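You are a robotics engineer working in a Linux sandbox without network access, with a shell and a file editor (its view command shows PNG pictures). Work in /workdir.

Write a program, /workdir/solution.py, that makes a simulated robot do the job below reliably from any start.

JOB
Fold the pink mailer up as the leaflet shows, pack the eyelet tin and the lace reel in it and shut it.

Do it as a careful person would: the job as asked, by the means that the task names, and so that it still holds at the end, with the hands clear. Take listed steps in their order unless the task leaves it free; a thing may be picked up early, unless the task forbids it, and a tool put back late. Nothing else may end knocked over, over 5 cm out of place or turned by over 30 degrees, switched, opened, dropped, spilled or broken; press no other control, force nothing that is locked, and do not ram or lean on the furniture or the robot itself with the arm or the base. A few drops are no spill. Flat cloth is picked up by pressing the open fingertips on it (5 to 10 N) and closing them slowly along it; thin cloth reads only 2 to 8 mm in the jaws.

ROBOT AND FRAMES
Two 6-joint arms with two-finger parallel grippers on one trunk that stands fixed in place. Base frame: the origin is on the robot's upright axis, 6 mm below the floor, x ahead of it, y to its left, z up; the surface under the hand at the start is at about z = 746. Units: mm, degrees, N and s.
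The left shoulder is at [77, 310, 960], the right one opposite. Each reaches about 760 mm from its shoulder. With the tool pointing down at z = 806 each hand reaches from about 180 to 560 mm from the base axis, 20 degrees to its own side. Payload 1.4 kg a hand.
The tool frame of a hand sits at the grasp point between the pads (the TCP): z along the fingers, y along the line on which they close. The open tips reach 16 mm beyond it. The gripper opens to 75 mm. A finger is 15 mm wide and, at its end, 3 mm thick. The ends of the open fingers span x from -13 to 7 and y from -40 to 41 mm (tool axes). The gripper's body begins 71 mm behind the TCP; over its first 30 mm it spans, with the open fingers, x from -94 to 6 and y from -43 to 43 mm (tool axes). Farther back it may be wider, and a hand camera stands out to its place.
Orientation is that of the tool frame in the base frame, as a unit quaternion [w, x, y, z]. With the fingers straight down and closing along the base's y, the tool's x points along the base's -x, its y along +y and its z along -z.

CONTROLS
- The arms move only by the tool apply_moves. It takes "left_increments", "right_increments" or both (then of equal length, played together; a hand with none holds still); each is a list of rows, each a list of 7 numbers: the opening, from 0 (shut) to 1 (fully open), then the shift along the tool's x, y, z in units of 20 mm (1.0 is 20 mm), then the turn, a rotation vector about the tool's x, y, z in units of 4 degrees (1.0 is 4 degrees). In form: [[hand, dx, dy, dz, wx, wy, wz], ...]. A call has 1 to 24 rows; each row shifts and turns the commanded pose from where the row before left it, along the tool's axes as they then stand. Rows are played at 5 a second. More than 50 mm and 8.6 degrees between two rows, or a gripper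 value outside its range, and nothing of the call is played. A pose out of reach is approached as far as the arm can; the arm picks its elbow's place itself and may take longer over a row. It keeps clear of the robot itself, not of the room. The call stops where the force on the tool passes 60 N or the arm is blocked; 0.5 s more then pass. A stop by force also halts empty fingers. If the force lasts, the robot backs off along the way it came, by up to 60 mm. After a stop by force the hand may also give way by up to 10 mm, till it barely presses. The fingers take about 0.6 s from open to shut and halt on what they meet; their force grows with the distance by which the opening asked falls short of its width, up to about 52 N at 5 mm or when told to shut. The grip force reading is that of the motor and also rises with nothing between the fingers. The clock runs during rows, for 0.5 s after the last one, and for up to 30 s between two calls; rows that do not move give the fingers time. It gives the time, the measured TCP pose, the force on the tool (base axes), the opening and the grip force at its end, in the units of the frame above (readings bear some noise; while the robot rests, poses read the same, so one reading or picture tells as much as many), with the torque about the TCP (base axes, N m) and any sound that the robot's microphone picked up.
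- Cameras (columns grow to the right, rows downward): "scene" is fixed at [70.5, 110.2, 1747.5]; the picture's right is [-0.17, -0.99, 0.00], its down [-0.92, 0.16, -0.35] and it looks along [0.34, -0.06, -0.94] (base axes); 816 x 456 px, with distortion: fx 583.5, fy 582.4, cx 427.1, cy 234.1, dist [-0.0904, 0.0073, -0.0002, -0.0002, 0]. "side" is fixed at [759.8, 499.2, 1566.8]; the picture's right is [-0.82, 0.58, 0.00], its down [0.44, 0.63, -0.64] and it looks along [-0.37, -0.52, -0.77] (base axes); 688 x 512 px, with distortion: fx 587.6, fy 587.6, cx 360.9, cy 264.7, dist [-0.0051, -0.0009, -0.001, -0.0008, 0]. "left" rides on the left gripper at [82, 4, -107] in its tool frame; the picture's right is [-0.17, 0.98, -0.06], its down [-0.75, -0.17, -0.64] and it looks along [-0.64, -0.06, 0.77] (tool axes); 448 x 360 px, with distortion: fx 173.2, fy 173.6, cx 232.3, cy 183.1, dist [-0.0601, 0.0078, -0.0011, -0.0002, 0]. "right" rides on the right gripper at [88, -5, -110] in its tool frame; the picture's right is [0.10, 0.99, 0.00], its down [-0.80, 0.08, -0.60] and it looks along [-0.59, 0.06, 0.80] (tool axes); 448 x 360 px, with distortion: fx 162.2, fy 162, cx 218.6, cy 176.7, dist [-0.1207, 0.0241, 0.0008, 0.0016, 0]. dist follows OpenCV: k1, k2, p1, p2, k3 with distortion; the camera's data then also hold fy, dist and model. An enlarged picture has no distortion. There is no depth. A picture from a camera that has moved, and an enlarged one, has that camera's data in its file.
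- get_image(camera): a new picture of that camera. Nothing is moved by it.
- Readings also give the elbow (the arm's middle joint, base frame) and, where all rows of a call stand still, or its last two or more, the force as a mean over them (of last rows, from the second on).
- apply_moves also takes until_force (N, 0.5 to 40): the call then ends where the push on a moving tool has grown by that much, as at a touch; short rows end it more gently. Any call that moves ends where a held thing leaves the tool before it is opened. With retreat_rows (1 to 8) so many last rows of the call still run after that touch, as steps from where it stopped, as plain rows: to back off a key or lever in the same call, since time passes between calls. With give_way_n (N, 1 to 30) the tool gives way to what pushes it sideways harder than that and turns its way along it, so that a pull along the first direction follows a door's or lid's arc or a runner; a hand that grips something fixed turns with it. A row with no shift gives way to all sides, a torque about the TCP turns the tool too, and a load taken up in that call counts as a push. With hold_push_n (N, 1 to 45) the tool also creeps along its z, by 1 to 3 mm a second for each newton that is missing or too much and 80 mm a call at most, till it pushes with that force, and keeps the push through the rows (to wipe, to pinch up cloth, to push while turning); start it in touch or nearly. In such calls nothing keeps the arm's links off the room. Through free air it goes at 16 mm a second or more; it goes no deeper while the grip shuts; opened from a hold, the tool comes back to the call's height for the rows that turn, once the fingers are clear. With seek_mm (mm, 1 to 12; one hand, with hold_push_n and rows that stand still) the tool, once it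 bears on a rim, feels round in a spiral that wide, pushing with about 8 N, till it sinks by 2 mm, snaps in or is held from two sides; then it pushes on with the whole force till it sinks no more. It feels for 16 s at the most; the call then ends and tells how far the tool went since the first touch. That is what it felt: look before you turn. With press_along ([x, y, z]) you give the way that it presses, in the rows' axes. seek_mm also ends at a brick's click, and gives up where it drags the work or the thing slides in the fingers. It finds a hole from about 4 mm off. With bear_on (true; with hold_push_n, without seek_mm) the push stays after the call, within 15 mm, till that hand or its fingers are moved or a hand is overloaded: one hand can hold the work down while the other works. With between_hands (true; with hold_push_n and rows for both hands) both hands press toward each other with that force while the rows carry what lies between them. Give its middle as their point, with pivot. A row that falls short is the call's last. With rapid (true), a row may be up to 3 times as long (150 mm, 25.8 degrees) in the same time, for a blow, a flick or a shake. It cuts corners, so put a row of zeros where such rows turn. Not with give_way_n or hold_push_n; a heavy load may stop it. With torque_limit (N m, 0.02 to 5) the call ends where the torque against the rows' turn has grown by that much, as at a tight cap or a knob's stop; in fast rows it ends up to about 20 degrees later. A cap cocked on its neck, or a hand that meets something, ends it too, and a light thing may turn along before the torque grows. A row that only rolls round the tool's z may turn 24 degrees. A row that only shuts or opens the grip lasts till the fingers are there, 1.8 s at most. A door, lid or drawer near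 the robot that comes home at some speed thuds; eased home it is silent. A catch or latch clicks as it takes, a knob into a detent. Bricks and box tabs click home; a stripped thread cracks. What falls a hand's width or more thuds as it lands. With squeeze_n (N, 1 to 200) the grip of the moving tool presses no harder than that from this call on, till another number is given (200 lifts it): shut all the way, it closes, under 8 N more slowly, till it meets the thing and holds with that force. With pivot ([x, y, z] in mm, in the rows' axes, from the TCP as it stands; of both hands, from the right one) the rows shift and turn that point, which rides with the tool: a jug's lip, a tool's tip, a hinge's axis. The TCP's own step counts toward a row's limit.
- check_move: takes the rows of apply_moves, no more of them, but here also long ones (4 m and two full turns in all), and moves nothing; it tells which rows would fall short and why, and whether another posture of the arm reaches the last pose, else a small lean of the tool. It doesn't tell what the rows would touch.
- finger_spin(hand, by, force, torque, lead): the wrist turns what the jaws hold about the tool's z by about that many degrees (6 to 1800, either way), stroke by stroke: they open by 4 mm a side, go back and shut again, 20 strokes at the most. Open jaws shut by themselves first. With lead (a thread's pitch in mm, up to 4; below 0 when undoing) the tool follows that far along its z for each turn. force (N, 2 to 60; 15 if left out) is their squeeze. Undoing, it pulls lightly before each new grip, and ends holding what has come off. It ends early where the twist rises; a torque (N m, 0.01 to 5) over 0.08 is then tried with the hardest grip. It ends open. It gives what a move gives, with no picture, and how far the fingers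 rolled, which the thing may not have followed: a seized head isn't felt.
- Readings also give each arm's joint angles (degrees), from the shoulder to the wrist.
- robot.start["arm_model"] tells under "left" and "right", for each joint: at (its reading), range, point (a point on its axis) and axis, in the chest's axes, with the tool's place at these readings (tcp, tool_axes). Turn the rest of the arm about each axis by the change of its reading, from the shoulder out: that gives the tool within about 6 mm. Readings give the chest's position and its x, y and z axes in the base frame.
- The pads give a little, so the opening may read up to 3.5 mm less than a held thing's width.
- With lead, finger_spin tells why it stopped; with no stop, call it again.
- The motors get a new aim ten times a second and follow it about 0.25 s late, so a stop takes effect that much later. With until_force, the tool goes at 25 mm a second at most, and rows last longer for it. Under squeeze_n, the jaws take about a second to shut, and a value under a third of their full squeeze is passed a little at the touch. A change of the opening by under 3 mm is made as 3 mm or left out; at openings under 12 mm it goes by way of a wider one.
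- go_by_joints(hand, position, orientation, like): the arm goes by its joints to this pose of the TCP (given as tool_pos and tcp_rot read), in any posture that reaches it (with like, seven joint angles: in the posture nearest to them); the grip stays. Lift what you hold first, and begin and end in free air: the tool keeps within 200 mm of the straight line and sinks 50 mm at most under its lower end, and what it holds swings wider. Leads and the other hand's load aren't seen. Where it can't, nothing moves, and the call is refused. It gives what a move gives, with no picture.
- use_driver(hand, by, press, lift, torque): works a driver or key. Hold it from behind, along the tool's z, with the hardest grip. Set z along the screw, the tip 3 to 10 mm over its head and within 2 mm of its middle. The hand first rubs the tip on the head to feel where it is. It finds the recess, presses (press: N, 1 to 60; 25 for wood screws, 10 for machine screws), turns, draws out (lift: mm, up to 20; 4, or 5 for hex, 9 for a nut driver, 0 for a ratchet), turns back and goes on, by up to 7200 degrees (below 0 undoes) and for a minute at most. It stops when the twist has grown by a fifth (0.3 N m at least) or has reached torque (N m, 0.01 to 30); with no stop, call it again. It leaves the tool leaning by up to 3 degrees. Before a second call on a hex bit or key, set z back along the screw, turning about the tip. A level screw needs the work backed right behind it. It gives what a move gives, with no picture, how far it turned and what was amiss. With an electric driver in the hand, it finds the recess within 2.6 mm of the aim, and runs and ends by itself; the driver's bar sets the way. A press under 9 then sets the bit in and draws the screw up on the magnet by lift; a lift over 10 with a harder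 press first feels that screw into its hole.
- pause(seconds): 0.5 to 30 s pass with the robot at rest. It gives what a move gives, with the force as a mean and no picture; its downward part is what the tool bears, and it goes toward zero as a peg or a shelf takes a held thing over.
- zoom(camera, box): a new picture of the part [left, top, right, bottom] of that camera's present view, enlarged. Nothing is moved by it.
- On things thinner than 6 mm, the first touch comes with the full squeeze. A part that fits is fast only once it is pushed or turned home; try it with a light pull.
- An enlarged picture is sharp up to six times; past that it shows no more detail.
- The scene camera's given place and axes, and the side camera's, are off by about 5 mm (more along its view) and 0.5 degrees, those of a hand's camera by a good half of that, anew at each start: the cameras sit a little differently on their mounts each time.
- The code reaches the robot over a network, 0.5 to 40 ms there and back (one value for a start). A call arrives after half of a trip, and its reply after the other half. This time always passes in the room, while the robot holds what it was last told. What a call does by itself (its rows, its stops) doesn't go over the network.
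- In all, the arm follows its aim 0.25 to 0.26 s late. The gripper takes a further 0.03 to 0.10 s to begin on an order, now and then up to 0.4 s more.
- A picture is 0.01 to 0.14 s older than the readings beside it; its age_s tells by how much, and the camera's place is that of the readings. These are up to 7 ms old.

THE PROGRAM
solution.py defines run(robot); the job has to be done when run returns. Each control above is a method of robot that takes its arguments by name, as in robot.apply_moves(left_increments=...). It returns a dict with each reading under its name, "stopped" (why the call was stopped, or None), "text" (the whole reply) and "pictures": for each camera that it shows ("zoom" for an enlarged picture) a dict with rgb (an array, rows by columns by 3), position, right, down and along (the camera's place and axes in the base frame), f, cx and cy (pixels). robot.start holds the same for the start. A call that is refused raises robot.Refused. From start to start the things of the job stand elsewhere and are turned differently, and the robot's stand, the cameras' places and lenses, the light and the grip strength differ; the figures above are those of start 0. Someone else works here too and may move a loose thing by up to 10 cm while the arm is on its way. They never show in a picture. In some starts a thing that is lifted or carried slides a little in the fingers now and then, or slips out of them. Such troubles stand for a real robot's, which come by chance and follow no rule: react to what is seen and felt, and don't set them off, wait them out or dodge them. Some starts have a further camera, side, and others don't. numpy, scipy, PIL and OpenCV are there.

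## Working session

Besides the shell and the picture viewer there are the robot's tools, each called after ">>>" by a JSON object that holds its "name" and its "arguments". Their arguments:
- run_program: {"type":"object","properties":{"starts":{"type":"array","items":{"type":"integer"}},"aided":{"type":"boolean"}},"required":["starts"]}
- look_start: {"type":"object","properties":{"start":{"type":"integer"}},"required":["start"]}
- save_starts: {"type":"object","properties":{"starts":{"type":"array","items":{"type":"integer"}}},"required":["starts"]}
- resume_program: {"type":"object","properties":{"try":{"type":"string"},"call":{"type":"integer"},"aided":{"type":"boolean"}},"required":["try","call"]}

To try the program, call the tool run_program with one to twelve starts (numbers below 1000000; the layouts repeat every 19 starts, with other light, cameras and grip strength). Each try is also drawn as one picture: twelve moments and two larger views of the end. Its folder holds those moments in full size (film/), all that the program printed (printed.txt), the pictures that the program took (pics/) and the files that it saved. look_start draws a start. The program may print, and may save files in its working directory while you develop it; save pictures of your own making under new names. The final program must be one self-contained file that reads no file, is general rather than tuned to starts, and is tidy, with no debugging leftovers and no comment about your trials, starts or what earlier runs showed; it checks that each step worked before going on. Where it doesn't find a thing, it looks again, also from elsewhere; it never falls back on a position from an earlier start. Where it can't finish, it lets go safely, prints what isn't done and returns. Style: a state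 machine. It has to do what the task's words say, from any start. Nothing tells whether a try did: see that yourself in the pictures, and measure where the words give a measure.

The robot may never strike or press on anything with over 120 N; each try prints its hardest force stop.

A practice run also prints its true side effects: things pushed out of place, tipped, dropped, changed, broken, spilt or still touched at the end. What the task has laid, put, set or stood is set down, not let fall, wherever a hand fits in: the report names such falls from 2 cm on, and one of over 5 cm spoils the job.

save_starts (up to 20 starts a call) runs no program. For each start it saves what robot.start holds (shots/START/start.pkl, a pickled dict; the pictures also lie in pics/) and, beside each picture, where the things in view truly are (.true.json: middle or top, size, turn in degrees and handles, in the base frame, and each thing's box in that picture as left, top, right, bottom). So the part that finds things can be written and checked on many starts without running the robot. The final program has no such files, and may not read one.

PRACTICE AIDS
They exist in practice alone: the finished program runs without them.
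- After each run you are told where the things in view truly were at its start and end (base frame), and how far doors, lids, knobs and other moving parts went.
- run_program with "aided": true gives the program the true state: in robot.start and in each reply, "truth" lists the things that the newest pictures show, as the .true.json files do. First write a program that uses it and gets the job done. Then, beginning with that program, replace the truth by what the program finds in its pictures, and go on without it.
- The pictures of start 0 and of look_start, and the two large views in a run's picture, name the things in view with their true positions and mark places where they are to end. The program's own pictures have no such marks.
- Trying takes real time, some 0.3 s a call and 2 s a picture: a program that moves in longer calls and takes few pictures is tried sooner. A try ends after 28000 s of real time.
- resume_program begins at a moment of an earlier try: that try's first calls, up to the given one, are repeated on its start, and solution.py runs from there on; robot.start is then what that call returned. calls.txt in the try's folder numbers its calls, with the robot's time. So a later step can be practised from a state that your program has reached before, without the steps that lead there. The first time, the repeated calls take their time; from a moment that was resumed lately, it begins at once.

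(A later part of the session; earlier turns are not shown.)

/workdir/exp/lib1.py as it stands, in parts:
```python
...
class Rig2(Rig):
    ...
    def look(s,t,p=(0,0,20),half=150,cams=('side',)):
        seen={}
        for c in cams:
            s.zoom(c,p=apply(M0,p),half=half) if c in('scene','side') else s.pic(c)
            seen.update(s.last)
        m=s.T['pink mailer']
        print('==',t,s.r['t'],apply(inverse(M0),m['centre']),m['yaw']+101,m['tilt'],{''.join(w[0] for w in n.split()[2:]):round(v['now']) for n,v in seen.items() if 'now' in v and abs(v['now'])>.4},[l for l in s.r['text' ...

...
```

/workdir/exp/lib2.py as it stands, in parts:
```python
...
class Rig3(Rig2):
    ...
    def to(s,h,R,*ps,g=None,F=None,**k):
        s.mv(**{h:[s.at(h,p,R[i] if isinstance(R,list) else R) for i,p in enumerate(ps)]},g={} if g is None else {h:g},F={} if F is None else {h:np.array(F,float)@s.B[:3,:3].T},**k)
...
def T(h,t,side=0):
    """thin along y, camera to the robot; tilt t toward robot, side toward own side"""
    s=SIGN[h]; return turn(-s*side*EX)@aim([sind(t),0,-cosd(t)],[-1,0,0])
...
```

```bash
cd /workdir && cat exp/lib0.py exp/lib1.py exp/lib2.py exp/lib3.py; cat b.sh o.sh
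```

```text
import pickle, time
np.set_printoptions(precision=1,suppress=True,linewidth=200)
def reading(r,h):
    q=r[h+'_tcp_rot']; return frame(Rotation.from_quat([q[1],q[2],q[3],q[0]]).as_matrix(),r[h+'_tool_pos'])
TIP=vec(0,0,16)
def blend(a,b,t):
    R=a[:3,:3]@turn(t*turn_of(a[:3,:3].T@b[:3,:3])); p=(1-t)*apply(a,TIP)+t*apply(b,TIP)
    return frame(R,p-R@TIP)
def tipat(p,R): return frame(R,np.array(p,float)-R@TIP)
class Rig:
    def __init__(s,robot):
        s.robot=robot; s.r=robot.start; s.cmd={h:reading(s.r,h) for h in HANDS}; s.g={h:s.r[h+'_gripper_width']/75 for h in HANDS}; s.log=[]; s.T={}
    def go(s,v=30,w=7,g={},hold=0,opts={},**paths):
        n=max(len(p) for p in paths.values()); rows={h:[] for h in paths}; s.g.update(g)
        for i in range(n):
            k=1
            for h,p in paths.items():
                b=p[min(i,len(p)-1)]; d=inverse(s.cmd[h])@b
                k=max(k,int(np.ceil(np.linalg.norm(d[:3,3])/v)),int(np.ceil(np.linalg.norm(turn_of(d[:3,:3]))/w)))
            for h,p in paths.items():
                a=s.cmd[h]; b=p[min(i,len(p)-1)]
                for j in range(k):
                    c=blend(a,b,(j+1)/k); d=inverse(s.cmd[h])@c; s.cmd[h]=c
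                    rows[h].append([float(np.clip(s.g[h],0,1)),*(d[:3,3]/20),*(turn_of(d[:3,:3])/4)])
        for h in rows: rows[h]+=[[float(np.clip(s.g[h],0,1)),0,0,0,0,0,0]]*hold
        for i in range(0,len(rows[h]),24):
            s.r=s.robot.apply_moves(**{h+'_increments':rows[h][i:i+24] for h in rows},**opts)
            ex=[l for l in s.r['text'].split('\n') if not l.startswith(('t:','left_','right_','chest')) and 'joints allow' not in l]
            if ex: print('TEXT',ex)
            if s.r['stopped']:
                print('STOPPED',s.r['stopped'])
                for h in HANDS:
                    if f'({h} hand)' in s.r['stopped']: s.cmd[h]=reading(s.r,h)
                break
        return s.r
    def zoom(s,c,box=None,p=None,half=None):
        k={a:np.array(b) for a,b in FIXED[c].items()}
        if box is None:
            d=np.array(p)-k['position']; z=d@k['along']
            u=k['cx']+k['f']*(d@k['right'])/z; v=k['cy']+k['f']*(d@k['down'])/z; a=half*k['f']/z; box=[u-a,v-a,u+a,v+a]
        r=s.robot.zoom(camera=c,box=[float(b) for b in box]); s.truth(r); return r['pictures']['zoom']
    def pic(s,c):
        r=s.robot.get_image(camera=c); s.truth(r); return r['pictures'][c]
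    def truth(s,r):
        s.last={t['name']:t for t in r.get('truth',[])}; s.T.update(s.last)

FIXED={'scene': {'position': [70.5, 110.2, 1747.5], 'right': [-0.1675, -0.9859, 0.0], 'down': [-0.9237, 0.157, -0.3496], 'along': [0.3446, -0.0586, -0.9369], 'f': 583.5, 'cx': 427.1, 'cy': 234.1}, 'side': {'position': [759.8, 499.2, 1566.8], 'right': [-0.8169, 0.5767, 0.0], 'down': [0.4448, 0.6301, -0.6365], 'along': [-0.3671, -0.5199, -0.7713], 'f': 587.6, 'cx': 360.9, 'cy': 264.7}}

def grav(h,q):
    T,P,A=chain(h,q)
    pts=[(1,(P[1]+P[2])/2,1.4),(2,(P[2]+P[3])/2,.9),(3,(P[3]+P[4])/2,.46),(4,P[4],.4),(5,apply(T,[-44,0,-90]),.7)]
    return np.array([sum(np.cross(c-P[j],[0,0,-9.81*m])@A[j] for k,c,m in pts if k>=j)/1000 for j in range(6)])
CAL={'left':np.array([[1.09, -0.59, -0.1, -2.8, 1.04, -1.4], [-0.32, 0.53, -0.91, 7.62, -2.43, 0.08], [0.22, -0.12, -0.09, 0.46, -0.9, -0.58], [-0.0, 0.05, 0.03, 0.38, -0.1, -0.0], [-0.0, -0.02, -0.0, -0.13, 0.14, -0.0], [-0.17, 0.01, 0.02, -0.02, -0.03, -0.06]]),
'right':np.array([[-0.32, -0.12, 0.36, 1.93, 2.66, 1.23], [0.16, 0.85, -0.9, -6.2, -6.67, 0.18], [-0.2, 0.28, 0.32, -2.75, 0.25, -1.99], [0.0, 0.04, 0.03, 0.17, 0.51, -0.0], [0.0, -0.0, 0.01, 0.17, -0.02, 0.0], [-0.19, -0.06, -0.01, -0.03, -0.05, -0.03]])}
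M0=frame(turn(EZ*-11),[334,-16,748])
MB={h:M0@frame(turn(CAL[h][1,:3]),CAL[h][1,3:]) for h in HANDS}
def dq(h,q):
    x=CAL[h]; g=grav(h,q); return x[0]+x[3]*g+x[4]*np.tanh(g/.05)
DEAD=vec(.4,.75,.65,.4,.55,.4)
def aim(z,x):
    z=unit(z); x=unit(np.array(x,float)-z*(z@x)); return np.column_stack([x,np.cross(z,x),z])
class Rig2(Rig):
    """poses in the mailer's frame"""
    def __init__(s,robot):
        super().__init__(robot); s.goal={h:s.true(h) for h in HANDS}; s.lead={h:np.zeros(6) for h in HANDS}; s.q={h:joints_for(h,s.cmd[h])[0] for h in HANDS}; s.truth(robot.start); s.n=0; s.pt={h:TIP for h in HANDS}
    def true(s,h):
        q=joints_for(h,reading(s.r,h))[0]; e=joints_for(h,s.cmd[h])[0]-q
        return inverse(MB[h])@chain(h,q+dq(h,q)+CAL[h][5]*np.tanh(e/.1))[0]
    def tip(s,h): return apply(s.true(h),s.pt[h])
    def at(s,h,p,R): return frame(R,np.array(p,float)-R@s.pt[h])
    def mv(s,v=20,w=5,g={},hold=0,opts={},say=None,F={},**paths):
        n=max(len(p) for p in paths.values()); out={h:[] for h in paths}
        for i in range(n):
            k=1
            for h,p in paths.items():
                d=inverse(s.goal[h])@p[min(i,len(p)-1)]
                k=max(k,int(np.ceil(np.linalg.norm(d[:3,3])/v)),int(np.ceil(np.linalg.norm(turn_of(d[:3,:3]))/w)))
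            for h,p in paths.items():
                a=s.goal[h]; b=p[min(i,len(p)-1)]
                for j in range(k):
                    q,m=joints_for(h,MB[h]@blend(a,b,(j+1)/k))
                    if m<0: raise Exception(f'LIMIT {h} {q} {apply(b,TIP)}')
                    q=q-dq(h,q); d=q-s.q[h]; s.q[h]=q; dd=vec(.23,.23,.23,.42,.45,.38)+.055*abs(grav(h,q)); s.lead[h]=np.clip(s.lead[h]+d*8,-dd,dd)
                    T,P,A=chain(h,q); f=np.array(F.get(h,[0,0,0]),float); f=f[min(i,len(f)-1)] if f.ndim>1 else f
                    out[h].append(chain(h,q+s.lead[h]-vec(0,.015,.015,0,0,0)*grav(h,q)+np.degrees((np.cross(apply(T,s.pt[h])-P,MB[h][:3,:3]@f)*A).sum(1)/1000/KP))[0])
                s.goal[h]=b
        s.go(v=49,w=8.5,g=g,hold=hold,opts=opts,**out)
        if say is not None:
            for h in paths: s.say(h,say)
    def say(s,h,t=''):
        print(t,h[0],'goal',apply(s.goal[h],s.pt[h]),'tip',s.tip(h),'F',np.array(s.r[h+'_contact_force'])@MB[h][:3,:3],'w',s.r[h+'_gripper_width'])
    def look(s,t,p=(0,0,20),half=150,cams=('side',)):
        seen={}
        for c in cams:
            s.zoom(c,p=apply(M0,p),half=half) if c in('scene','side') else s.pic(c)
            seen.update(s.last)
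        m=s.T['pink mailer']
        print('==',t,s.r['t'],apply(inverse(M0),m['centre']),m['yaw']+101,m['tilt'],{''.join(w[0] for w in n.split()[2:]):round(v['now']) for n,v in seen.items() if 'now' in v and abs(v['now'])>.4},[l for l in s.r['text'].split('\n') if 'sound' in l or 'hear' in l] or '')

KP=vec(80,80,80,10,10,10)
_p=print
def print(*a):
    with open('log.txt','a') as f: _p(*a,file=f)
def sind(a): return np.sin(np.radians(a))
def cosd(a): return np.cos(np.radians(a))

class Count:
    def __init__(s,robot): s.robot=robot; s.start=robot.start; s.n=0; s.Refused=robot.Refused
    def __getattr__(s,k):
        f=getattr(s.robot,k)
        def g(**kw): s.n+=1; return f(**kw)
        return g
class Rig3(Rig2):
    def __init__(s,robot):
        super().__init__(Count(robot)); s.B=np.eye(4)
        if RESUME:
            d=pickle.loads(RESUME); s.robot.n=d.pop('n'); s.__dict__.update(d)
    def mark(s,name):
        pickle.dump(dict({k:getattr(s,k) for k in 'cmd goal lead q g pt B T'.split()},n=s.robot.n),open(f'mark_{name}.pkl','wb')); print('MARK',name,s.robot.n)
    def at(s,h,p,R): return s.B@frame(R,np.array(p,float)-R@s.pt[h])
    def say(s,h,t=''):
        I=inverse(s.B); print(t,h[0],'goal',apply(I@s.goal[h],s.pt[h]),'tip',apply(I,s.tip(h)),'F',np.array(s.r[h+'_contact_force'])@MB[h][:3,:3],'w',s.r[h+'_gripper_width'])
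    def to(s,h,R,*ps,g=None,F=None,**k):
        s.mv(**{h:[s.at(h,p,R[i] if isinstance(R,list) else R) for i,p in enumerate(ps)]},g={} if g is None else {h:g},F={} if F is None else {h:np.array(F,float)@s.B[:3,:3].T},**k)
    def sync(s):
        m=s.T['pink mailer']; p=apply(inverse(M0),m['centre']); s.B=frame(turn(EZ*(m['yaw']+101)),[p[0],p[1],0])
    def hold(s,h,R,x,y,f=18,z=3):
        s.pt[h]=TIP; s.to(h,R,[x,y,z+7],g=0); s.to(h,R,[x,y,z],v=3)
        s.to(h,R,[x,y,z],[x,y,z],[x,y,z],F=[[0,0,-f/3],[0,0,-f*2/3],[0,0,-f]])
def S(h,t,lean=0):
    """thin along x, camera outward; tilt t to own side, lean toward the robot"""
    s=SIGN[h]; return turn(-lean*EY)@aim([0,-s*sind(t),-cosd(t)],[0,s,0])
def T(h,t,side=0):
    """thin along y, camera to the robot; tilt t toward robot, side toward own side"""
    s=SIGN[h]; return turn(-s*side*EX)@aim([sind(t),0,-cosd(t)],[-1,0,0])
def _rel(s,h,up=25,f=18):
    T=inverse(s.B)@s.goal[h]; p=apply(T,s.pt[h]); R=T[:3,:3]
    s.to(h,R,p,p,p,p+[0,0,4],p+[0,0,10],p+[0,0,up],F=[[0,0,-f*.6],[0,0,-f*.3],[0,0,0]])
Rig3.release=_rel
def hold(G,h,R,x,y,f=14,g=.4,z=1.5,up=25):
    G.pt[h]=vec(6.5,0,16); G.to(h,R,[x,y,up],[x,y,z+8],g=g); G.to(h,R,[x,y,z+4],[x,y,z+1],*[[x,y,z]]*4,F=[[0,0,0]]*2+[[0,0,-f*k] for k in (.1,.3,.6,1)])
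def lift(G,h,name,c,way,L,R,top=35,f=5,roll=.6,res=1.2):
    """c: point on the crease, way: direction of panel"""
    c=vec(*c,0); way=vec(*way,0); ax=np.cross(way,EZ); G.pt[h]=vec(.7,-3*np.sign(R[:,1]@way),16); e=c+L*way
    G.to(h,R,e+8*way+20*EZ,e+8*way+5*EZ,g=0); G.to(h,R,e+5*way-2.5*EZ,e+4*way-2.5*EZ,v=2,F=[-EZ,-6*EZ],say='down'); G.to(h,R,e+3*way-3*EZ,e-way-3*EZ,*[e-2*way-3*EZ]*3,v=2,F=[-2.5*EZ,-2.5*EZ-2*way,-3*EZ-(f+2)*way,-5*EZ-(f+2)*way,-3*EZ-f*way],say='push')
    now=0; a=0; extra=0
    for k in range(8):
        an=np.linspace(a,min(now+18,top+3),4)[1:]; a=an[-1]
        G.to(h,[turn(ax*roll*min(b,55))@R for b in an],*[c+turn(ax*b)@((L-2)*way-1.5*EZ) for b in an],v=9,F=[turn(ax*b)@(-f*way+(res+extra)*EZ) for b in an])
        d=apply(inverse(G.B),G.tip(h))-c; now=np.degrees(np.arctan2(d[2]+1,d@way)); extra+=.1*(a-now); G.pic(h)
        print(' lift %.0f %.0f r %.1f true'%(a,now,np.hypot(d[2],d@way)),G.last.get('pink mailer '+name,{}).get('now'))
        if now>top-3: break
    G.to(h,[turn(ax*roll*min(a,55))@R]*3+[R],*[c+turn(ax*min(now,top+5))@(k*way) for k in (L,L+3,L+12,L+20)])

def push_over(G,h,c,way,L,R,rest=15,lean=12,wait=6,f=4):
    c=vec(*c,0); way=vec(*way,0); ax=np.cross(way,EZ); sg=-np.sign(R[:,1]@way); hh=L*sind(rest)-2
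    G.pt[h]=vec(.7,sg*(3+hh*.135),16-hh); Rl=turn(-lean*ax)@R
    P=lambda a,r:c+turn(ax*a)@(r*way-1.5*EZ)
    G.to(h,Rl,P(rest,L)+12*way+10*EZ,P(rest,L)+10*way); G.to(h,Rl,P(rest,L)+3*way,P(rest,L),P(rest,L),v=3,F=[0*EZ,-2*way,-f*way],say='engage')
    an=np.arange(rest+5,91,7.)
    G.to(h,Rl,*[P(a,L-1) for a in an],v=12,F=[turn(ax*a)@(-f*np.interp(a,[50,80],[1,0])*way+1.5*EZ) for a in an],say='upright')
    G.pt[h]=vec(.7,sg*3,16); an=np.r_[np.arange(100,173,9.),174,174]
    G.to(h,[turn(-lean*np.interp(a,[110,160],[1,0])*ax)@R for a in an],*[P(a,L-hh) for a in an],v=12,F=[turn(ax*a)@EZ*a/30 for a in an],say='over')
    G.r=G.robot.pause(seconds=wait); G.look('over',c,130,(h,))
    G.to(h,Rl,*[P(a,L-hh) for a in (160,145,130,115,100,85)],P(75,L-hh),P(75,L-hh)+40*EZ,v=15)
def sweep(G,h,c,way,n,L,R,z,wait=6,rad=None):
    """c hinge point, way: flap direction, n: side it folds to; far finger pushes"""
    c=vec(*c,z); way=vec(*way,0); n=vec(*n,0); rad=rad or L-10; w=min(74,rad+22); sg=np.sign(R[:,1]@n)
    G.pt[h]=vec(0,sg*(w/2+1.5),16)
    def P(a):
        d=cosd(a)*way+sind(a)*n; m=-sind(a)*way+cosd(a)*n
        return c+rad*d-m*(1.5+3*abs(cosd(a))+9*abs(sind(a)))
    G.to(h,R,P(-15)+70*EZ,g=w/75); G.to(h,R,P(-15),say='sweep0')
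    G.to(h,R,*[P(a) for a in range(0,91,15)],v=12,say='sweep90'); G.look('90',c,130,(h,))
    G.to(h,R,*[P(a) for a in range(105,151,15)],v=12,say='sweep150'); G.look('150',c,130,(h,))
    G.pt[h]=TIP; e=c-(rad+2)*way
    d=(P(150)-c)@n
    for ww in (45,35,25,15): G.to(h,R,e+n*(min(d,ww-2)-ww/2),g=ww/75)
    G.to(h,R,e+2*n,g=0,hold=3,opts=dict(squeeze_n=12),say='pinch'); G.r=G.robot.pause(seconds=wait); G.look('pinch',c,130,(h,))
    G.to(h,R,e+8*n,g=20/75); G.to(h,R,e,g=w/75); G.pt[h]=vec(0,sg*(w/2+1.5),16)
    G.to(h,R,*[P(a) for a in range(135,69,-15)],P(70)+70*EZ,v=15); G.look('swept',c,130,(h,))
def wallpt(s,a1,a2,d,off=1.5,x=0):
    side='left' if s>0 else 'right'
    return apply(panel_poses({side+' outer':a1,side+' top':a2,side+' inner':a2})[side+' inner'],[x,s*(146.2+d),-off])
def roll(G,h,x=-5,t=20,hh=12):
    s=SIGN[h]; L=lambda t:G.look(t,(0,s*90,40),110,(h,OTHER[h]))
    w=74; G.pt[h]=vec(.7,-s*(w/2+3+hh*.135),16-hh); R=T(h,0,0); e=wallpt(s,0,7,59.3,x=x)
    G.to(h,R,e+[0,s*14,12],g=w/75); G.to(h,R,e+[0,s*12,0],e+[0,s*5,0],e,e,v=3,F=[[0,0,0]]*2+[[0,-s*2,0],[0,-s*3,0]],say='engage'); L('engage')
    K=[(3,12),(10,20),(20,27),(32,31)]
    G.to(h,R,*[wallpt(s,*k,58,x=x) for k in K],v=9,F=[[0,-s*3,1]]*2+[[0,-s*2,.5],[0,-s,0]])
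    G.pt[h]=vec(3,-s*(w/2+2),16)
    G.to(h,T(h,t,15),*[wallpt(s,*k,2.5,x=x) for k in [(45,33,48),(58,37,46),(70,41,40),(80,45,30),(88,50,25)]],v=9,F=[0,-s*.5,-.5],say='over'); L('over')
    for a2,w,side,d in ((57,58,12,25),(63,50,8,28),(69,40,4,31),(75,30,0,34)):
        G.pt[h]=vec(3,-s*(w/2+1),16); G.to(h,T(h,t,side),wallpt(s,90,a2,d,2.5,x=x),g=w/75,v=4,F=[0,0,-2],say='down'); L('down')
    G.pt[h]=vec(3,0,16)
    for w in (22,16): G.to(h,T(h,t),[x,s*(79.7-w/2),26],g=w/75,v=3,say='close')
    G.to(h,T(h,t),[x,s*74.7,26],g=0,hold=5,opts=dict(squeeze_n=8),say='pinch'); L('pinch'); G.mark('pinch')
    for f in (6,12,18): G.to(h,T(h,t),*[[x,s*74.7,26-f/2]]*2,F=[0,0,-f],say='press'); L('press')
    G.to(h,T(h,t),[x,s*74.7,18],g=.5,hold=3); L('open'); G.to(h,T(h,t),[x,s*74.7,90]); L('gone')
cd /workdir; python3 - "$2" > /tmp/res.py <<'PY'
import sys
print('\nRESUME=',repr(open(sys.argv[1],'rb').read()) if sys.argv[1] else None)
PY
cat src/a_kin.py src/b_card.py /tmp/res.py exp/lib0.py exp/lib1.py exp/lib2.py exp/lib3.py exp/$1.py > solution.py; python3 tools/mock.py 2>&1 | grep -v '\^\^' | tail -14; date
cd /workdir; d=$(ls -dt runs/*/ | head -1); echo $d; cut -c1-250 $d/log.txt | grep -E "${3:-.}"; python3 tools/mont.py v/m.png ${1:-4} ${2:-400} $(ls $d/pics/*.png | grep -v /000_); date
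```

```bash
cd /workdir && cat tools/t2.py tools/env.py tools/hand.py tools/mock.py tools/mont.py; cat exp/e13.py exp/e14.py exp/e15.py exp/e16.py exp/cal1.py; ls runs/032_start0 runs/032_start0/film
```

```text
from flatfit import *
np.set_printoptions(precision=2)
def grav(h,q):
    T,P,A=chain(h,q)
    pts=[(1,(P[1]+P[2])/2,1.4),(2,(P[2]+P[3])/2,.9),(3,(P[3]+P[4])/2,.46),(4,P[4],.4),(5,apply(T,[-44,0,-90]),.7)]
    return np.array([sum(np.cross(c-P[j],[0,0,-9.81*m])@A[j] for k,c,m in pts if k>=j)/1000 for j in range(6)])
for run in ('004_start0','004_start17'):
  D=pickle.load(open(f'v/{run}.pkl','rb'))
  m=D['truth']['pink mailer']; M0=frame(turn(EZ*(m['yaw']+90)),m['centre'])
  for h in HANDS:
    ds=[d for d in D['data'] if d['h']==h and d.get('ok')]
    for d in ds: d['qq']=joints_for(h,reading(d['r'],h))[0]; d['g']=grav(h,d['qq']); d['e']=joints_for(h,d['cmd'])[0]-d['qq']
    X=ds[0]['X']
    for name,mask in [('off',[1,1,0,0,0,0]),('off+cam',[1,1,1,0,0,0]),('+grav',[1,1,1,1,0,0]),('+sgn',[1,1,1,1,1,0]),('+lag',[1,1,1,1,1,1])]:
        def f(x,full=False):
            x=x.reshape(6,6)*np.array(mask)[:,None]; M=M0@frame(turn(x[1,:3]),x[1,3:]); Xc=X@frame(turn(x[2,:3]),x[2,3:]); o=[]
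            for d in ds:
                T=chain(h,d['qq']+x[0]+x[3]*d['g']+x[4]*np.tanh(d['g']/.05)+x[5]*np.tanh(d['e']/.1))[0]
                E=inverse(T)@M@d['camM']@inverse(Xc); o.append(np.r_[T[:3,:3]@E[:3,3],turn_of(E[:3,:3])*3])
            if full: return np.array(o)
            return np.r_[np.ravel(o),(x/np.array([[3]*6,[.1,.1,1,3,3,1],[.3]*3+[3]*3,[.5]*6,[.5]*6,[.5]*6])).ravel()*.5]
        r=least_squares(f,np.zeros(36),loss='soft_l1'); e=f(r.x,True)
        print(run,h,len(ds),name,'med',np.median(abs(e),0),'max',abs(e).max(0)[:3])
        if name in('+lag','off+cam'): print(r.x.reshape(6,6)[:sum(mask)].round(2).tolist())
import glob,pickle,json,sys,time
for _f in sorted(glob.glob('/workdir/src/*.py')): exec(compile(open(_f).read(),_f,'exec'))
sys.path.insert(0,'/workdir/tools')
from mont import mont
from PIL import Image
np.set_printoptions(precision=1,suppress=True,linewidth=200)
def shot(k):
    s=pickle.load(open(f'/workdir/shots/{k}/start.pkl','rb')); th={}
    for f in glob.glob(f'/workdir/shots/{k}/pics/*.true.json'): th.update({t['name']:t for t in json.load(open(f))['things']})
    return s,th
def show(ims,cols=4,w=400,labels=None): mont([Image.fromarray(np.clip(i,0,255).astype('u1')) for i in ims],'/workdir/v/m.png',cols,w,labels)
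import sys; sys.path.insert(0,'/workdir/src')
from a_kin import *
exec(open('/workdir/src/b_card.py').read())
def hand_points(w,step=5,wrist=True):
    P=[]
    for z in np.r_[np.arange(16,-64,-step),-64]:
        x0=np.interp(-z,[-16,-5,34,46,53],[-5,-13,-50,-70,-93]); t=np.interp(-z,[-16,10,53],[3,6.5,24])
        for x in np.linspace(x0,6.5,int((6.5-x0)/step)+2):
            for s in (1,-1): P+=[(x,s*w/2,z),(x,s*(w/2+t),z)] if x>-52 else [(x,s*min(w/2+8,41),z)]
    for z in (-64,-88):
        for x in np.linspace(-94,7,int(100/step/2)+1):
            for y in np.linspace(-41,41,int(80/step/2)+1): P.append((x,y,z))
    for z in np.arange(-88,-190,-step*2):
        for a in np.arange(0,6.28,.4): P.append((-44+29*np.cos(a),29*np.sin(a),z))
    for d in np.ndindex(2,2,2): P.append(vec(85,0,-115)+(np.array(d)*2-1)*14)
    for t in np.linspace(0,1,8):
        for y in (-12,12): P.append((1-t)*vec(-15,y,-125)+t*vec(75,y,-130))
    return np.array(P,float)
def poly_dist(P,O):
    """distance of points to a slab"""
    a=O[:,:2]; b=np.roll(a,-1,0); p=P[:,None,:2]; t=np.clip(((p-a)*(b-a)).sum(-1)/((b-a)**2).sum(-1),0,1)
    d=np.linalg.norm(p-a-t[...,None]*(b-a),axis=-1).min(1)
    with np.errstate(all='ignore'): ins=(((a[:,1]>p[...,1])!=(b[:,1]>p[...,1]))&(p[...,0]<(b[:,0]-a[:,0])*(p[...,1]-a[:,1])/(b[:,1]-a[:,1])+a[:,0])).sum(1)%2==1
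    return np.hypot(d*~ins,P[:,2])-1.5
_hp={}
def gaps(pose,w,angles,skip=(),tip=8,lim=12):
    if w not in _hp: _hp[w]=hand_points(w,4)
    L=_hp[w]; P=apply(pose,L); o={}; pp=panel_poses(angles)
    for n,(par,_,_,O) in PANELS.items():
        k=L[:,2]<(-30 if n in skip else tip); d=poly_dist(apply(inverse(pp[n]),P[k]),O); 
        if d.min()<lim: o[n]=round(d.min())
    o['low']=round(P[L[:,2]<-45,2].min())
    return o
def reach(h,pose,places=((350,0,0),(430,0,0),(380,80,15),(380,-80,-15))):
    o=[]
    for x,y,a in places:
        q,m=joints_for(h,frame(turn(a*EZ),(x,y,742))@pose); o.append((round(m),round(min(99,chest_gap(arm_balls(h,q))))))
    return o
def sind(a): return np.sin(np.radians(a))
def cosd(a): return np.cos(np.radians(a))
def aim(z,x):
    z=unit(z); x=unit(np.array(x,float)-z*(z@x)); return np.column_stack([x,np.cross(z,x),z])
def S(h,t,lean=0):
    s=SIGN[h]; return turn(-lean*EY)@aim([0,-s*sind(t),-cosd(t)],[0,s,0])
def T(h,t,side=0):
    s=SIGN[h]; return turn(-s*side*EX)@aim([sind(t),0,-cosd(t)],[-1,0,0])
def at(p,R,pt=(0,0,16)): return frame(R,np.array(p,float)-R@vec(*pt))
import sys,pickle,os,json; sys.path.insert(0,'/workdir'); os.chdir('/tmp')
import solution as S, numpy as np
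sys.path.insert(0,'/workdir/tools'); from hand import hand_points
from scipy.spatial import cKDTree
from scipy.spatial.transform import Rotation
class R:
    Refused=Exception
    def __init__(s):
        s.start=pickle.load(open('/workdir/shots/0/start.pkl','rb')); s.start['truth']=json.load(open('/workdir/shots/0/pics/000_scene.true.json'))['things']; s.r=dict(s.start); s.T={h:S.reading(s.r,h) for h in S.HANDS}; s.n=0
    def apply_moves(s,**k):
        s.r=dict(s.r); s.n+=1
        for h in S.HANDS:
            for row in k.get(h+'_increments',[]):
                s.T[h]=s.T[h]@S.frame(S.turn(np.array(row[4:])*4),np.array(row[1:4])*20)
                assert S.joints_for(h,s.T[h])[1]>0,(h,S.joints_for(h,s.T[h]))
            q=Rotation.from_matrix(s.T[h][:3,:3]).as_quat(); s.r[h+'_tcp_rot']=[q[3],*q[:3]]; s.r[h+'_tool_pos']=s.T[h][:3,3]
        return s.r
    def check_move(s,**k): return s.r
    def pause(s,**k): return s.r
    def get_image(s,**k): return s.r
    def zoom(s,camera,box): return dict(s.r,pictures={'zoom':s.start['pictures'][camera]})
_mv=S.Rig2.mv
def mv(s,**k):
    import traceback
    old=dict(s.goal); _mv(s,**k); n=max(len(k.get(h,[])) for h in S.HANDS); worst={}
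    for i in range(n):
        new={h:k[h][min(i,len(k[h])-1)] if h in k else old[h] for h in S.HANDS}
        for t in ((.33,.66,1) if n<6 else (1,)):
            L={h:hand_points(s.g[h]*75,8) for h in S.HANDS}; P={h:S.apply(S.blend(old[h],new[h],t),L[h]) for h in S.HANDS}
            m={'hands':S.arm_gap(*[S.arm_balls(h,S.joints_for(h,S.MB[h]@S.blend(old[h],new[h],t))[0]) for h in S.HANDS])-12}
            for h in S.HANDS:
                W=S.apply(S.MB[h],P[h]); m['block '+h]=np.maximum(W[:,0]-168,W[:,2]-858).min(); m['table '+h]=P[h][L[h][:,2]<-20,2].min()-8
            for a in m: worst[a]=min(worst.get(a,99),m[a])
        old=new
    w={a:round(v) for a,v in worst.items() if v<0}
    if w: print('WARN',w,[f.line[:70] for f in traceback.extract_stack() if f.name not in('mv','to','<module>')][-1:])
S.Rig2.mv=mv
r=R()
if S.RESUME: r.T=dict(pickle.loads(S.RESUME)["cmd"])
S.run(r); print('mock ok',r.n)
import sys
from PIL import Image, ImageDraw
def mont(files,out,cols=3,w=600,labels=None,crop=None):
    ims=[Image.open(f).convert('RGB') if isinstance(f,str) else f for f in files]
    if crop: ims=[i.crop(crop) for i in ims]
    ims=[i.resize((w,int(i.height*w/i.width)),Image.LANCZOS) for i in ims]
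    h=max(i.height for i in ims); rows=(len(ims)+cols-1)//cols
    M=Image.new('RGB',(w*cols,h*rows))
    for k,i in enumerate(ims):
        M.paste(i,(k%cols*w,k//cols*h))
        d=ImageDraw.Draw(M); t=labels[k] if labels else (files[k].split('/')[-1] if isinstance(files[k],str) else str(k))
        d.rectangle([k%cols*w,k//cols*h,k%cols*w+6*len(t)+4,k//cols*h+12],fill='black'); d.text((k%cols*w+2,k//cols*h),t,fill='yellow')
    M.save(out)
if __name__=='__main__':
    mont(sys.argv[4:],sys.argv[1],int(sys.argv[2]),int(sys.argv[3]))
def run(robot):
    G=Rig3(robot); l,r='left','right'
    L=lambda t,c=('right',):G.look(t,(60,-40,30),130,c)
    G.pt[r]=TIP; x=80; RL=S(l,38)
    RR=T(r,0,52); G.pt[r]=vec(0,-13,16); G.to(r,RR,[x,-140,30],[x,-130,4],g=.3); G.to(r,RR,[x,-112,1],v=3)
    G.pt[r]=TIP
    E=lambda th,ph,ps,y=-93,z=0:G.B@panel_poses({'back':th,'right back ear':ph})['right back ear']@tipat([x,y,z],turn(ps*EZ)@T(r,0,90))
    G.mv(right=[E(0,35,0,-105,0),E(0,35,0,-93,0)],v=5)
    a0=0
    for wait in (1,4):
        G.mv(right=[E(a0,35,max(0,a0-20)*.65)],g={r:0},hold=3,opts=dict(squeeze_n=20))
        an=range(a0+5,71,5)
        G.mv(right=[E(a,35,max(0,a-20)*.65) for a in an],v=9,F={r:[turn(-a*EY)@vec(0,.7,1)*(1+a/20) for a in an]},say='up'); L('up')
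        for k in range(wait): G.r=G.robot.pause(seconds=30)
        L('waited')
        if wait==4:
            G.release(l,f=14); G.pt[l]=TIP; R=T(l,45)
            P=lambda a:[49+130*cosd(a),30,130*sind(a)]
            G.to(l,RL,[-20,60,130],g=0); G.to(l,R,P(85),P(70))
            for a in (55,45,35): G.to(l,R,P(a),v=6,say='neg'); L('neg',('right','left','side'))
            G.to(l,R,P(85)); L('neg rel',('right','left','side'))
            hold(G,l,RL,-20,40,up=100)
        G.mv(right=[E(a,35,max(0,a-20)*.65) for a in (60,50,40,30)],v=9,g={r:.3}); L('rel'); a0=30
    G.mv(right=[E(30,35,6,-135)]); L('out')
    R=T(r,20,20); G.to(r,R,[80,-130,60],[80,-50,60],[100,-50,40],g=0); G.to(r,R,[103,-50,3],v=5,say='flat'); L('flat'); G.to(r,R,[90,-50,60]); L('flat rel')
def run(robot):
    G=Rig3(robot); l,r='left','right'
    def L(t,c=('left','right')): G.look(t,(20,0,30),160,c); G.sync()
    RL=S(l,38); RR=S(r,38); G.mv(right=[G.at(r,[10,-30,90],RR)],left=[G.at(l,[80,160,90],T(l,0))],g={r:.6,l:0},v=40,w=8)
    hold(G,r,RR,10,-30,f=14,g=.6); L('held')
    lift(G,l,'left back ear',(75,75),(0,1),45,T(l,0),top=42); L('lifted')
    push_over(G,l,(75,75),(0,1),45,T(l,0)); L('done',('left','side')); G.mark('lear')
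    G.release(r,f=14,up=90); G.mv(right=[G.at(r,[80,-160,90],T(r,0))],left=[G.at(l,[0,60,90],RL)],g={r:0,l:.6},v=40,w=8)
    hold(G,l,RL,-5,45,f=14,g=.8); L('held')
    lift(G,r,'right back ear',(75,-75),(0,-1),45,T(r,0),top=42); L('lifted')
    push_over(G,r,(75,-75),(0,-1),45,T(r,0)); L('done',('right','side')); G.mark('ear')
    G.pt[r]=vec(0,0,8); E=lambda a:vec(49,-75,0)+turn(-a*EY)@vec(36,0,32); t=lambda a:T(r,a*.48)
    G.to(r,t(0),E(0)+50*EZ,g=.55); G.to(r,t(0),E(0)); G.to(r,t(0),E(0),g=0,hold=3,opts=dict(squeeze_n=15),say='pinch')
    for an in (range(6,46,6),range(48,93,6)):
        G.to(r,[t(a) for a in an],*[E(a) for a in an],v=9,F=[turn(-a*EY)@vec(-.66,0,.75)*(1.5+a/20) for a in an],say='up'); L('up')
    G.mark('up'); G.r=G.robot.pause(seconds=5); G.to(r,t(90),E(90),g=.3,hold=2); L('rel'); G.to(r,t(90),E(90)+[-50,0,50]); G.to(r,T(r,20),[0,-200,90])
    G.B=frame(turn(11*EZ),(45,45,0)); G.to(l,RL,[-5,45,1.5],F=[3,3,-12],v=6,w=2,say='drag'); L('dragged',('left','right','scene')); G.release(l,f=12); L('rel'); G.mark('dragged')
    hold(G,l,RL,0,150,f=14,g=.8); L('held')
    G.to(r,S(r,0),[-110,-30,90],g=0); lift(G,r,'front wall',(-49,-25),(-1,0),61.5,S(r,0),top=38); L('lifted')
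    push_over(G,r,(-49,-25),(-1,0),61.5,S(r,0),rest=13,lean=8); L('done',('right','side')); G.mark('front')
    G.to(r,S(r,15),[-70,-110,100]); G.release(l,f=14); hold(G,l,RL,10,50,f=14,g=.6); L('held')
    sweep(G,r,(-49,-75),(0,-1),(1,0),45,S(r,35),20); L('done',('right','side')); G.mark('fear')
def run(robot):
    G=Rig3(robot); l,r='left','right'
    def L(t,c=('left','right')): G.look(t,(20,0,30),160,c); G.sync()
    RL=S(l,38); RR=S(r,38)
    G.release(l,f=14); hold(G,l,RL,-32,25,f=14,g=.4); L('held')
    G.pt[r]=vec(0,0,8); E=lambda a:vec(49,-75,0)+turn(-a*EY)@vec(38,0,31); t=lambda a:T(r,a*.48)
    G.to(r,t(0),E(0)+[0,4,40],g=.4); G.to(r,t(0),E(0)+[0,3,0]); G.to(r,t(0),E(0),g=0,hold=3,opts=dict(squeeze_n=15),say='pinch')
    for an in (range(6,46,6),range(48,79,6)):
        G.to(r,[t(a) for a in an],*[E(a) for a in an],v=9,F=[turn(-a*EY)@vec(-.66,0,.75)*(1+a/30) for a in an],say='up'); L('up')
    G.mark('up'); G.r=G.robot.pause(seconds=5); G.to(r,t(78),E(78),g=.3,hold=2); L('rel'); G.to(r,t(78),E(78)+[-10,0,50]); G.to(r,T(r,20),[0,-200,90])
    G.B=frame(turn(11*EZ),(48,45,0)); G.to(l,RL,[-32,25,1.5],F=[3,3,-12],v=6,w=2,say='drag'); L('dragged',('left','right','scene')); G.release(l,f=12); L('rel'); G.mark('dragged')
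    hold(G,l,RL,0,150,f=14,g=.8); L('held')
    G.to(r,S(r,0),[-110,-30,90],g=0); lift(G,r,'front wall',(-49,-25),(-1,0),61.5,S(r,0),top=38); L('lifted')
    push_over(G,r,(-49,-25),(-1,0),61.5,S(r,0),rest=13,lean=8); L('done',('right','side')); G.mark('front')
    G.to(r,S(r,15),[-70,-110,100]); G.release(l,f=14); hold(G,l,RL,-5,60,f=14,g=.4); L('held')
    sweep(G,r,(-49,-75),(0,-1),(1,0),45,S(r,35),20); L('done',('right','side')); G.mark('fear')
def run(robot):
    G=Rig3(robot); l,r='left','right'
    def L(t,c=('left','right')): G.look(t,(40,-30,30),100,c); G.sync()
    roll(G,r,x=-10); G.to(r,T(r,20),[0,-220,120]); L('done',('side','scene'))
def run(robot):
    G=Rig(robot); G.truth(robot.start); m=G.T['pink mailer']; M=frame(turn(EZ*(m['yaw']+90)),m['centre'])
    rng=np.random.default_rng(1); data=[]
    park={h:tipat([230,430*SIGN[h],930],DOWN) for h in HANDS}
    G.go(left=[park['left']],right=[park['right']],g=dict(left=0,right=0))
    fixed=[G.zoom(c,p=apply(M,[70,0,0]),half=210) for c in ('scene','side')]
    if abs(m['centre'][0]-334)<2:
        for p in [(0,150),(0,-150),(-70,60),(-70,-60),(80,60),(80,-60),(160,60),(160,-60),(230,0)]:
            fixed.append(G.zoom('scene',p=apply(M,[*p,0]),half=60))
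    for h in HANDS:
        k=0
        while k<22:
            p=apply(M,[rng.uniform(-40,120),rng.uniform(-60,130)*SIGN[h],rng.uniform(40,130)])
            R=turn([SIGN[h]*rng.uniform(-55,10),rng.uniform(-35,20),0])@turn(EZ*(rng.uniform(-110,40)*SIGN[h]))@DOWN
            T=tipat(p,R)
            if min(joints_for(h,blend(G.cmd[h],T,t))[1] for t in (.25,.5,.75,1))<5: continue
            k+=1; r=G.go(**{h:[T]},g={h:(k%3)/2},hold=2)
            data.append(dict(h=h,cmd=T,r={a:b for a,b in r.items() if a!='truth'},pic=G.pic(h)))
            if k<4: print(joints_for(h,reading(r,h))[0],r[h+'_joint angles'])
            if k<4: data[-1]['z']=G.zoom(h,box=[150,110,300,230])
            if k<9: data[-1]['fixed']=[G.zoom(c,p=apply(T,[-20,0,-30]),half=90) for c in ('scene','side')]
        G.go(**{h:[park[h]]})
    pickle.dump(dict(data=data,fixed=fixed,truth=G.T),open('cal.pkl','wb'))
runs/032_start0:
calls.txt
film
film.png
log.txt
mark_pinch.pkl
pics
printed.txt
solution.py

runs/032_start0/film:
00_118s.png
01_125s.png
02_125s.png
03_133s.png
04_133s.png
05_143s.png
06_143s.png
07_151s.png
08_151s.png
09_161s.png
10_161s.png
11_161s.png
```

View /workdir/start0/pics/000_scene.png

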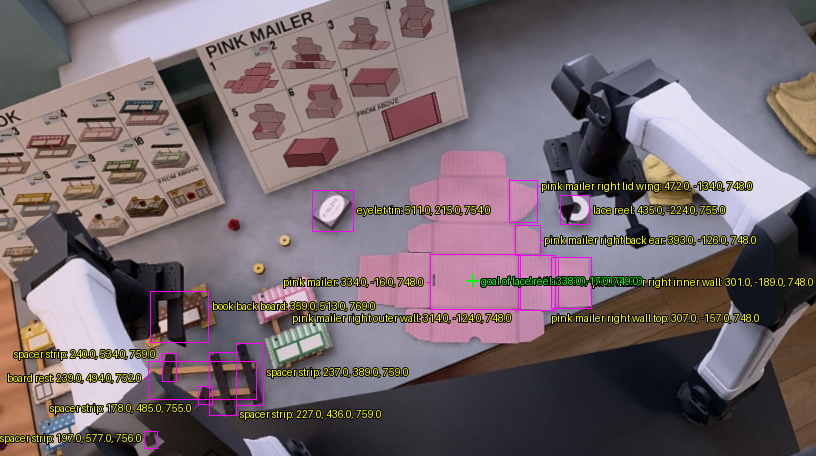

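View /workdir/start0/pics/000_side.png

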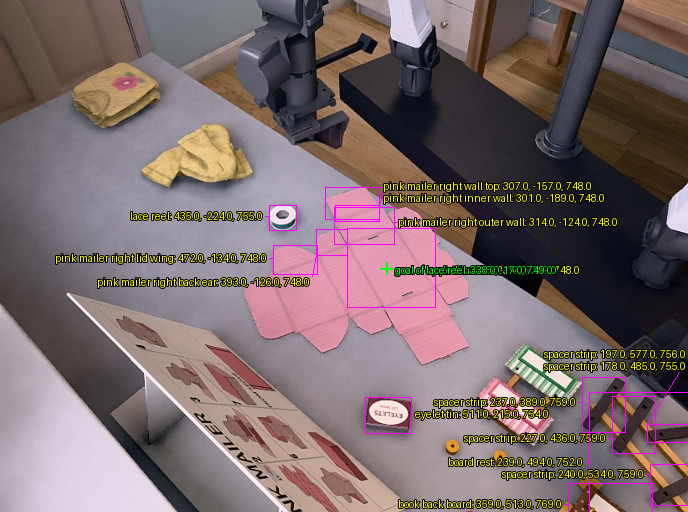

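```bash
cd /workdir && cat > exp/e17.py <<'E'
def run(robot):
    G=Rig3(robot); l,r='left','right'; h=r; s=-1; x=-10; t=20
    L=lambda t,c=('right','left'):G.look(t,(0,s*75,35),60,c)
    G.to(h,T(h,t),[x,s*74.7,26],g=0,hold=5,opts=dict(squeeze_n=22),say='pinch'); L('pinch')
    for f in (10,20,30,40): G.to(h,T(h,t),*[[x,s*74.7,26-f/4]]*2,F=[0,0,-f],say='press'); L('press',('right','left','side'))
    G.to(h,T(h,t),[x,s*74.7,18],[x,s*74.7,18],F=[[0,0,-20],[0,0,0]]); G.to(h,T(h,t),[x,s*74.7,18],g=.5,hold=3); L('open'); G.to(h,T(h,t),[x,s*74.7,90]); L('gone',('right','left','side'))
E
sh b.sh e17 runs/032_start0/mark_pinch.pkl; grep -v lift runs/032_start0/log.txt | cut -c1-200 | tail -22
```

```text
mock ok 8
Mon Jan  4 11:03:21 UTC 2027
down r goal [-10.  -48.5  56.9] tip [ -9.2 -53.7  55. ] F [-0.9  0.6  1.9] w 58.9
== down 144.2 [46.5 38.6  0. ] -3.0 0 {'rwt': 30, 'riw': 95, 'row': 71, 'lbe': 102, 'rbe': 89, 'fw': 1, 'bw': 13} 
down r goal [-10.  -47.8  49.7] tip [-10.2 -53.4  47. ] F [-1.1 -3.   2.8] w 49.9
== down 145.4 [46.5 38.6  0. ] -3.0 0 {'riw': 105, 'rwt': 29, 'row': 67, 'lbe': 102, 'rbe': 89, 'fw': 1, 'bw': 13} 
down r goal [-10.  -49.1  42.1] tip [-10.3 -58.6  39.7] F [-0.6 -4.1  0.7] w 41.3
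== down 146.4 [46.5 38.6  0. ] -3.0 0 {'riw': 117, 'rwt': 28, 'row': 69, 'lbe': 102, 'rbe': 89, 'fw': 1, 'bw': 13} 
down r goal [-10.  -52.3  34.6] tip [-10.3 -61.5  32.7] F [-3.6 -5.2  1.7] w 30.4
== down 147.6 [46.5 38.6  0. ] -3.0 0 {'riw': 129, 'rwt': 26, 'row': 78, 'lbe': 102, 'rbe': 89, 'fw': 1, 'bw': 13} 
close r goal [-10.  -68.7  26. ] tip [ -7.2 -71.5  30. ] F [0.1 1.3 2.5] w 22.1
close r goal [-10.  -71.7  26. ] tip [ -6.  -74.4  28.5] F [ 2.7  5.5 -0.5] w 13.8
pinch r goal [-10.  -74.7  26. ] tip [ -6.5 -75.8  28.3] F [1.4 3.3 0.1] w 10.9
== pinch 151.3 [46.5 38.6  0. ] -3.0 0 {'riw': 148, 'row': 90, 'rwt': 24, 'lbe': 102, 'rbe': 89, 'fw': 1, 'bw': 13} 
MARK pinch 140
press r goal [-10.  -74.7  23. ] tip [ -8.4 -74.7  26.5] F [-1.2  0.7  7.8] w 10.2
== press 152.9 [46.5 38.6  0. ] -3.0 0 {'riw': 147, 'row': 90, 'rwt': 26, 'lbe': 102, 'rbe': 90, 'fw': 1, 'bw': 13} 
press r goal [-10.  -74.7  20. ] tip [ -8.1 -76.2  21.1] F [-1.   0.7 13.4] w 10.2
== press 153.9 [46.5 38.6  0. ] -3.0 0 {'riw': 142, 'row': 90, 'rwt': 33, 'lbe': 102, 'rbe': 89, 'fw': 1, 'bw': 13} 
press r goal [-10.  -74.7  17. ] tip [-12.6 -79.1   1.5] F [ 0.7  1.8 10. ] w 9.9
== press 155.0 [45.7 37.4  0. ] -3.0 0 {'row': 89, 'riw': 128, 'rwt': 50, 'lbe': 102, 'rbe': 89, 'fw': 1, 'bw': 13} 
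== open 157.0 [45.7 37.4  0. ] -3.0 0 {'riw': 130, 'row': 76, 'rwt': 31, 'lbe': 102, 'rbe': 82, 'fw': 1, 'bw': 13} 
== gone 158.7 [45.7 37.4  0. ] -3.0 0 {'riw': 85, 'rwt': 23, 'lbe': 102, 'row': 50, 'fw': 1, 'bw': 13, 'rbe': 82} 
== done 160.9 [45.7 37.4  0. ] -3.0 0 {'lbe': 102, 'fw': 1, 'bw': 13, 'rwt': 23, 'riw': 85, 'row': 50, 'rbe': 82} 
```

>>> {"name": "resume_program", "arguments": {"try": "032_start0", "call": 140, "aided": true}}

```text
start 0: the program ran to its end; ended at 162 s after 27 calls; force stops 0; side effects: mailer is still touched; picture: runs/033_start0/film.png
truly, at the start (base frame, mm): pink mailer middle [334.0, -16.0, 748.0], turned -101.0 degrees; eyelet tin middle [511.0, 215.0, 754.0], turned -42.0 degrees; pink mailer inside top [338.0, -17.0, 749.0], turned -101.0 degrees; lace reel middle [435.0, -224.0, 755.0], turned 5.0 degrees; spacer strip middle [227.0, 436.0, 759.0], turned 12.0 degrees; board rest middle [239.0, 494.0, 752.0], turned -6.0 degrees; spacer strip middle [240.0, 534.0, 759.0], turned -12.0 degrees; spacer strip middle [237.0, 389.0, 759.0], turned 12.0 degrees; pink mailer right inner wall middle [301.0, -189.0, 748.0], turned to -0.0 degrees (shut 90.0, open 0.0); pink mailer right wall top middle [307.0, -157.0, 748.0], turned to -0.0 degrees (shut 90.0, open 0.0); spacer strip middle [178.0, 485.0, 755.0], turned -26.0 degrees; pink mailer right back ear middle [393.0, -126.0, 748.0], turned to 0.0 degrees (shut 90.0, open 0.0); pink mailer right outer wall middle [314.0, -124.0, 748.0], turned to -0.0 degrees (shut 90.0, open 0.0); book back board middle [359.0, 513.0, 769.0], turned -78.0 degrees; spacer strip middle [197.0, 577.0, 756.0], turned 12.0 degrees; pink mailer right lid wing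 middle [472.0, -134.0, 748.0], turned to 0.0 degrees (shut 90.0, open 0.0)
truly, at the end (base frame, mm): pink mailer middle [387.0, 13.0, 748.0], turned -104.0 degrees; eyelet tin middle [511.0, 215.0, 754.0], turned -42.0 degrees; pink mailer inside top [391.0, 12.0, 749.0], turned -104.0 degrees; lace reel middle [387.0, -301.0, 755.0], turned 7.0 degrees; pink mailer left outer wall middle [414.0, 119.0, 748.0], turned to 0.5 degrees (shut 90.0, open 0.0); pink mailer right inner wall middle [366.0, -72.0, 807.0], turned to 86.1 degrees (shut 90.0, open 0.0); pink mailer left back ear middle [475.0, 64.0, 775.0], turned to 102.3 degrees (shut 90.0, open 0.0); pink mailer left front ear middle [335.0, 125.0, 749.0], turned to 1.0 degrees (shut 90.0, open 0.0); pink mailer left wall top middle [422.0, 152.0, 748.0], turned to 0.0 degrees (shut 90.0, open 0.0); pink mailer right wall top middle [359.0, -100.0, 799.0], turned to 33.1 degrees (shut 90.0, open 0.0); pink mailer front wall middle [310.0, 32.0, 748.0], turned to 0.6 degrees (shut 90.0, open 0.0); pink mailer back wall middle [464.0, -6.0, 755.0], turned to 13.0 degrees (shut 90.0, open 0.0); pink mailer right outer wall middle [363.0, -82.0, 772.0], turned to 51.1 degrees (shut 90.0, open 0.0); pink mailer left inner wall middle [430.0, 184.0, 749.0], turned to 0.0 degrees (shut 90.0, open 0.0); pink mailer right back ear middle [439.0, -78.0, 775.0], turned to 86.9 degrees (shut 90.0, open 0.0); pink mailer right front ear middle [288.0, -61.0, 748.0], turned to -0.0 degrees (shut 90.0, open 0.0)
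truly, parts that move: pink mailer right inner wall turns from 90 (shut) to 0 (open) degrees: -0 at the start, -0 to 148.4 on the way, 86.1 at the end; pink mailer right wall top turns from 90 (shut) to 0 (open) degrees: -0 at the start, -0 to 65.5 on the way, 33.1 at the end; pink mailer right back ear turns from 90 (shut) to 0 (open) degrees: 0 at the start, 0 to 90.4 on the way, 86.9 at the end; pink mailer right outer wall turns from 90 (shut) to 0 (open) degrees: -0 at the start, -0 to 91 on the way, 51.1 at the end; pink mailer right lid wing turns from 90 (shut) to 0 (open) degrees: 0 at the start, 0 to 0 on the way, 0 at the end; pink mailer left outer wall turns from 90 (shut) to 0 (open) degrees: 0 at the start, 0 to 5.6 on the way, 0.5 at the end; pink mailer left back ear turns from 90 (shut) to 0 (open) degrees: 102.3 at the start, 102.3 to 102.3 on the way, 102.3 at the end; pink mailer left front ear turns from 90 (shut) to 0 (open) degrees: 0 at the start, 0 to 5.1 on the way, 1 at the end
```

```bash
cd /workdir && sh o.sh 5 380
```

```text
runs/033_start0/
pinch r goal [-10.  -74.7  26. ] tip [ -6.9 -75.3  28. ] F [ 0.5  1.9 -0.5] w 9.9
== pinch 153.2 [46.5 38.6  0. ] -3.0 0 {'riw': 148, 'row': 90, 'rwt': 24, 'lbe': 102, 'rbe': 90, 'fw': 1, 'bw': 13} 
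press r goal [-10.  -74.7  23.5] tip [ -8.3 -75.1  26.2] F [ 0.6  3.1 11.4] w 9.6
== press 154.2 [46.5 38.6  0. ] -3.0 0 {'riw': 145, 'row': 91, 'rwt': 29, 'lbe': 102, 'rbe': 90, 'fw': 1, 'bw': 13} 
press r goal [-10.  -74.7  21. ] tip [-10.4 -77.4  22.3] F [-2.1 -0.9 22.4] w 8.6
== press 155.8 [46.5 38.6  0. ] -3.0 0 {'riw': 133, 'row': 91, 'rwt': 44, 'lbe': 102, 'rbe': 90, 'fw': 1, 'bw': 13} 
press r goal [-10.  -74.7  18.5] tip [-14.4 -81.1   9.1] F [ 1.3  3.7 25.2] w 9.0
== press 156.9 [46.5 38.6  0. ] -3.0 0 {'riw': 119, 'row': 90, 'rwt': 61, 'lbe': 102, 'rbe': 89, 'fw': 1, 'bw': 13} 
TEXT ["right hand out of reach, approached as far as the arm can: row 1 (row 1: the arm would meet the robot's body; short by 26.0 mm and 5.0 degrees)"]
press r goal [-10.  -74.7  16. ] tip [-15.2 -81.1   3.2] F [ 0.9  4.2 25.5] w 9.0
== press 157.8 [46.5 38.6  0. ] -3.0 0 {'row': 90, 'riw': 116, 'rwt': 64, 'lbe': 102, 'rbe': 89, 'fw': 1, 'bw': 13} 
== open 160.9 [46.5 38.6  0. ] -3.0 0 {'riw': 105, 'rwt': 38, 'row': 82, 'low': 1, 'lbe': 102, 'lfe': 1, 'rbe': 87, 'fw': 1, 'bw': 13} 
== gone 162.3 [46.5 38.6  0. ] -3.0 0 {'low': 0, 'riw': 86, 'lbe': 102, 'lfe': 1, 'rwt': 33, 'fw': 1, 'bw': 13, 'row': 51, 'rbe': 87} 
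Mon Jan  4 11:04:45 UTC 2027
```

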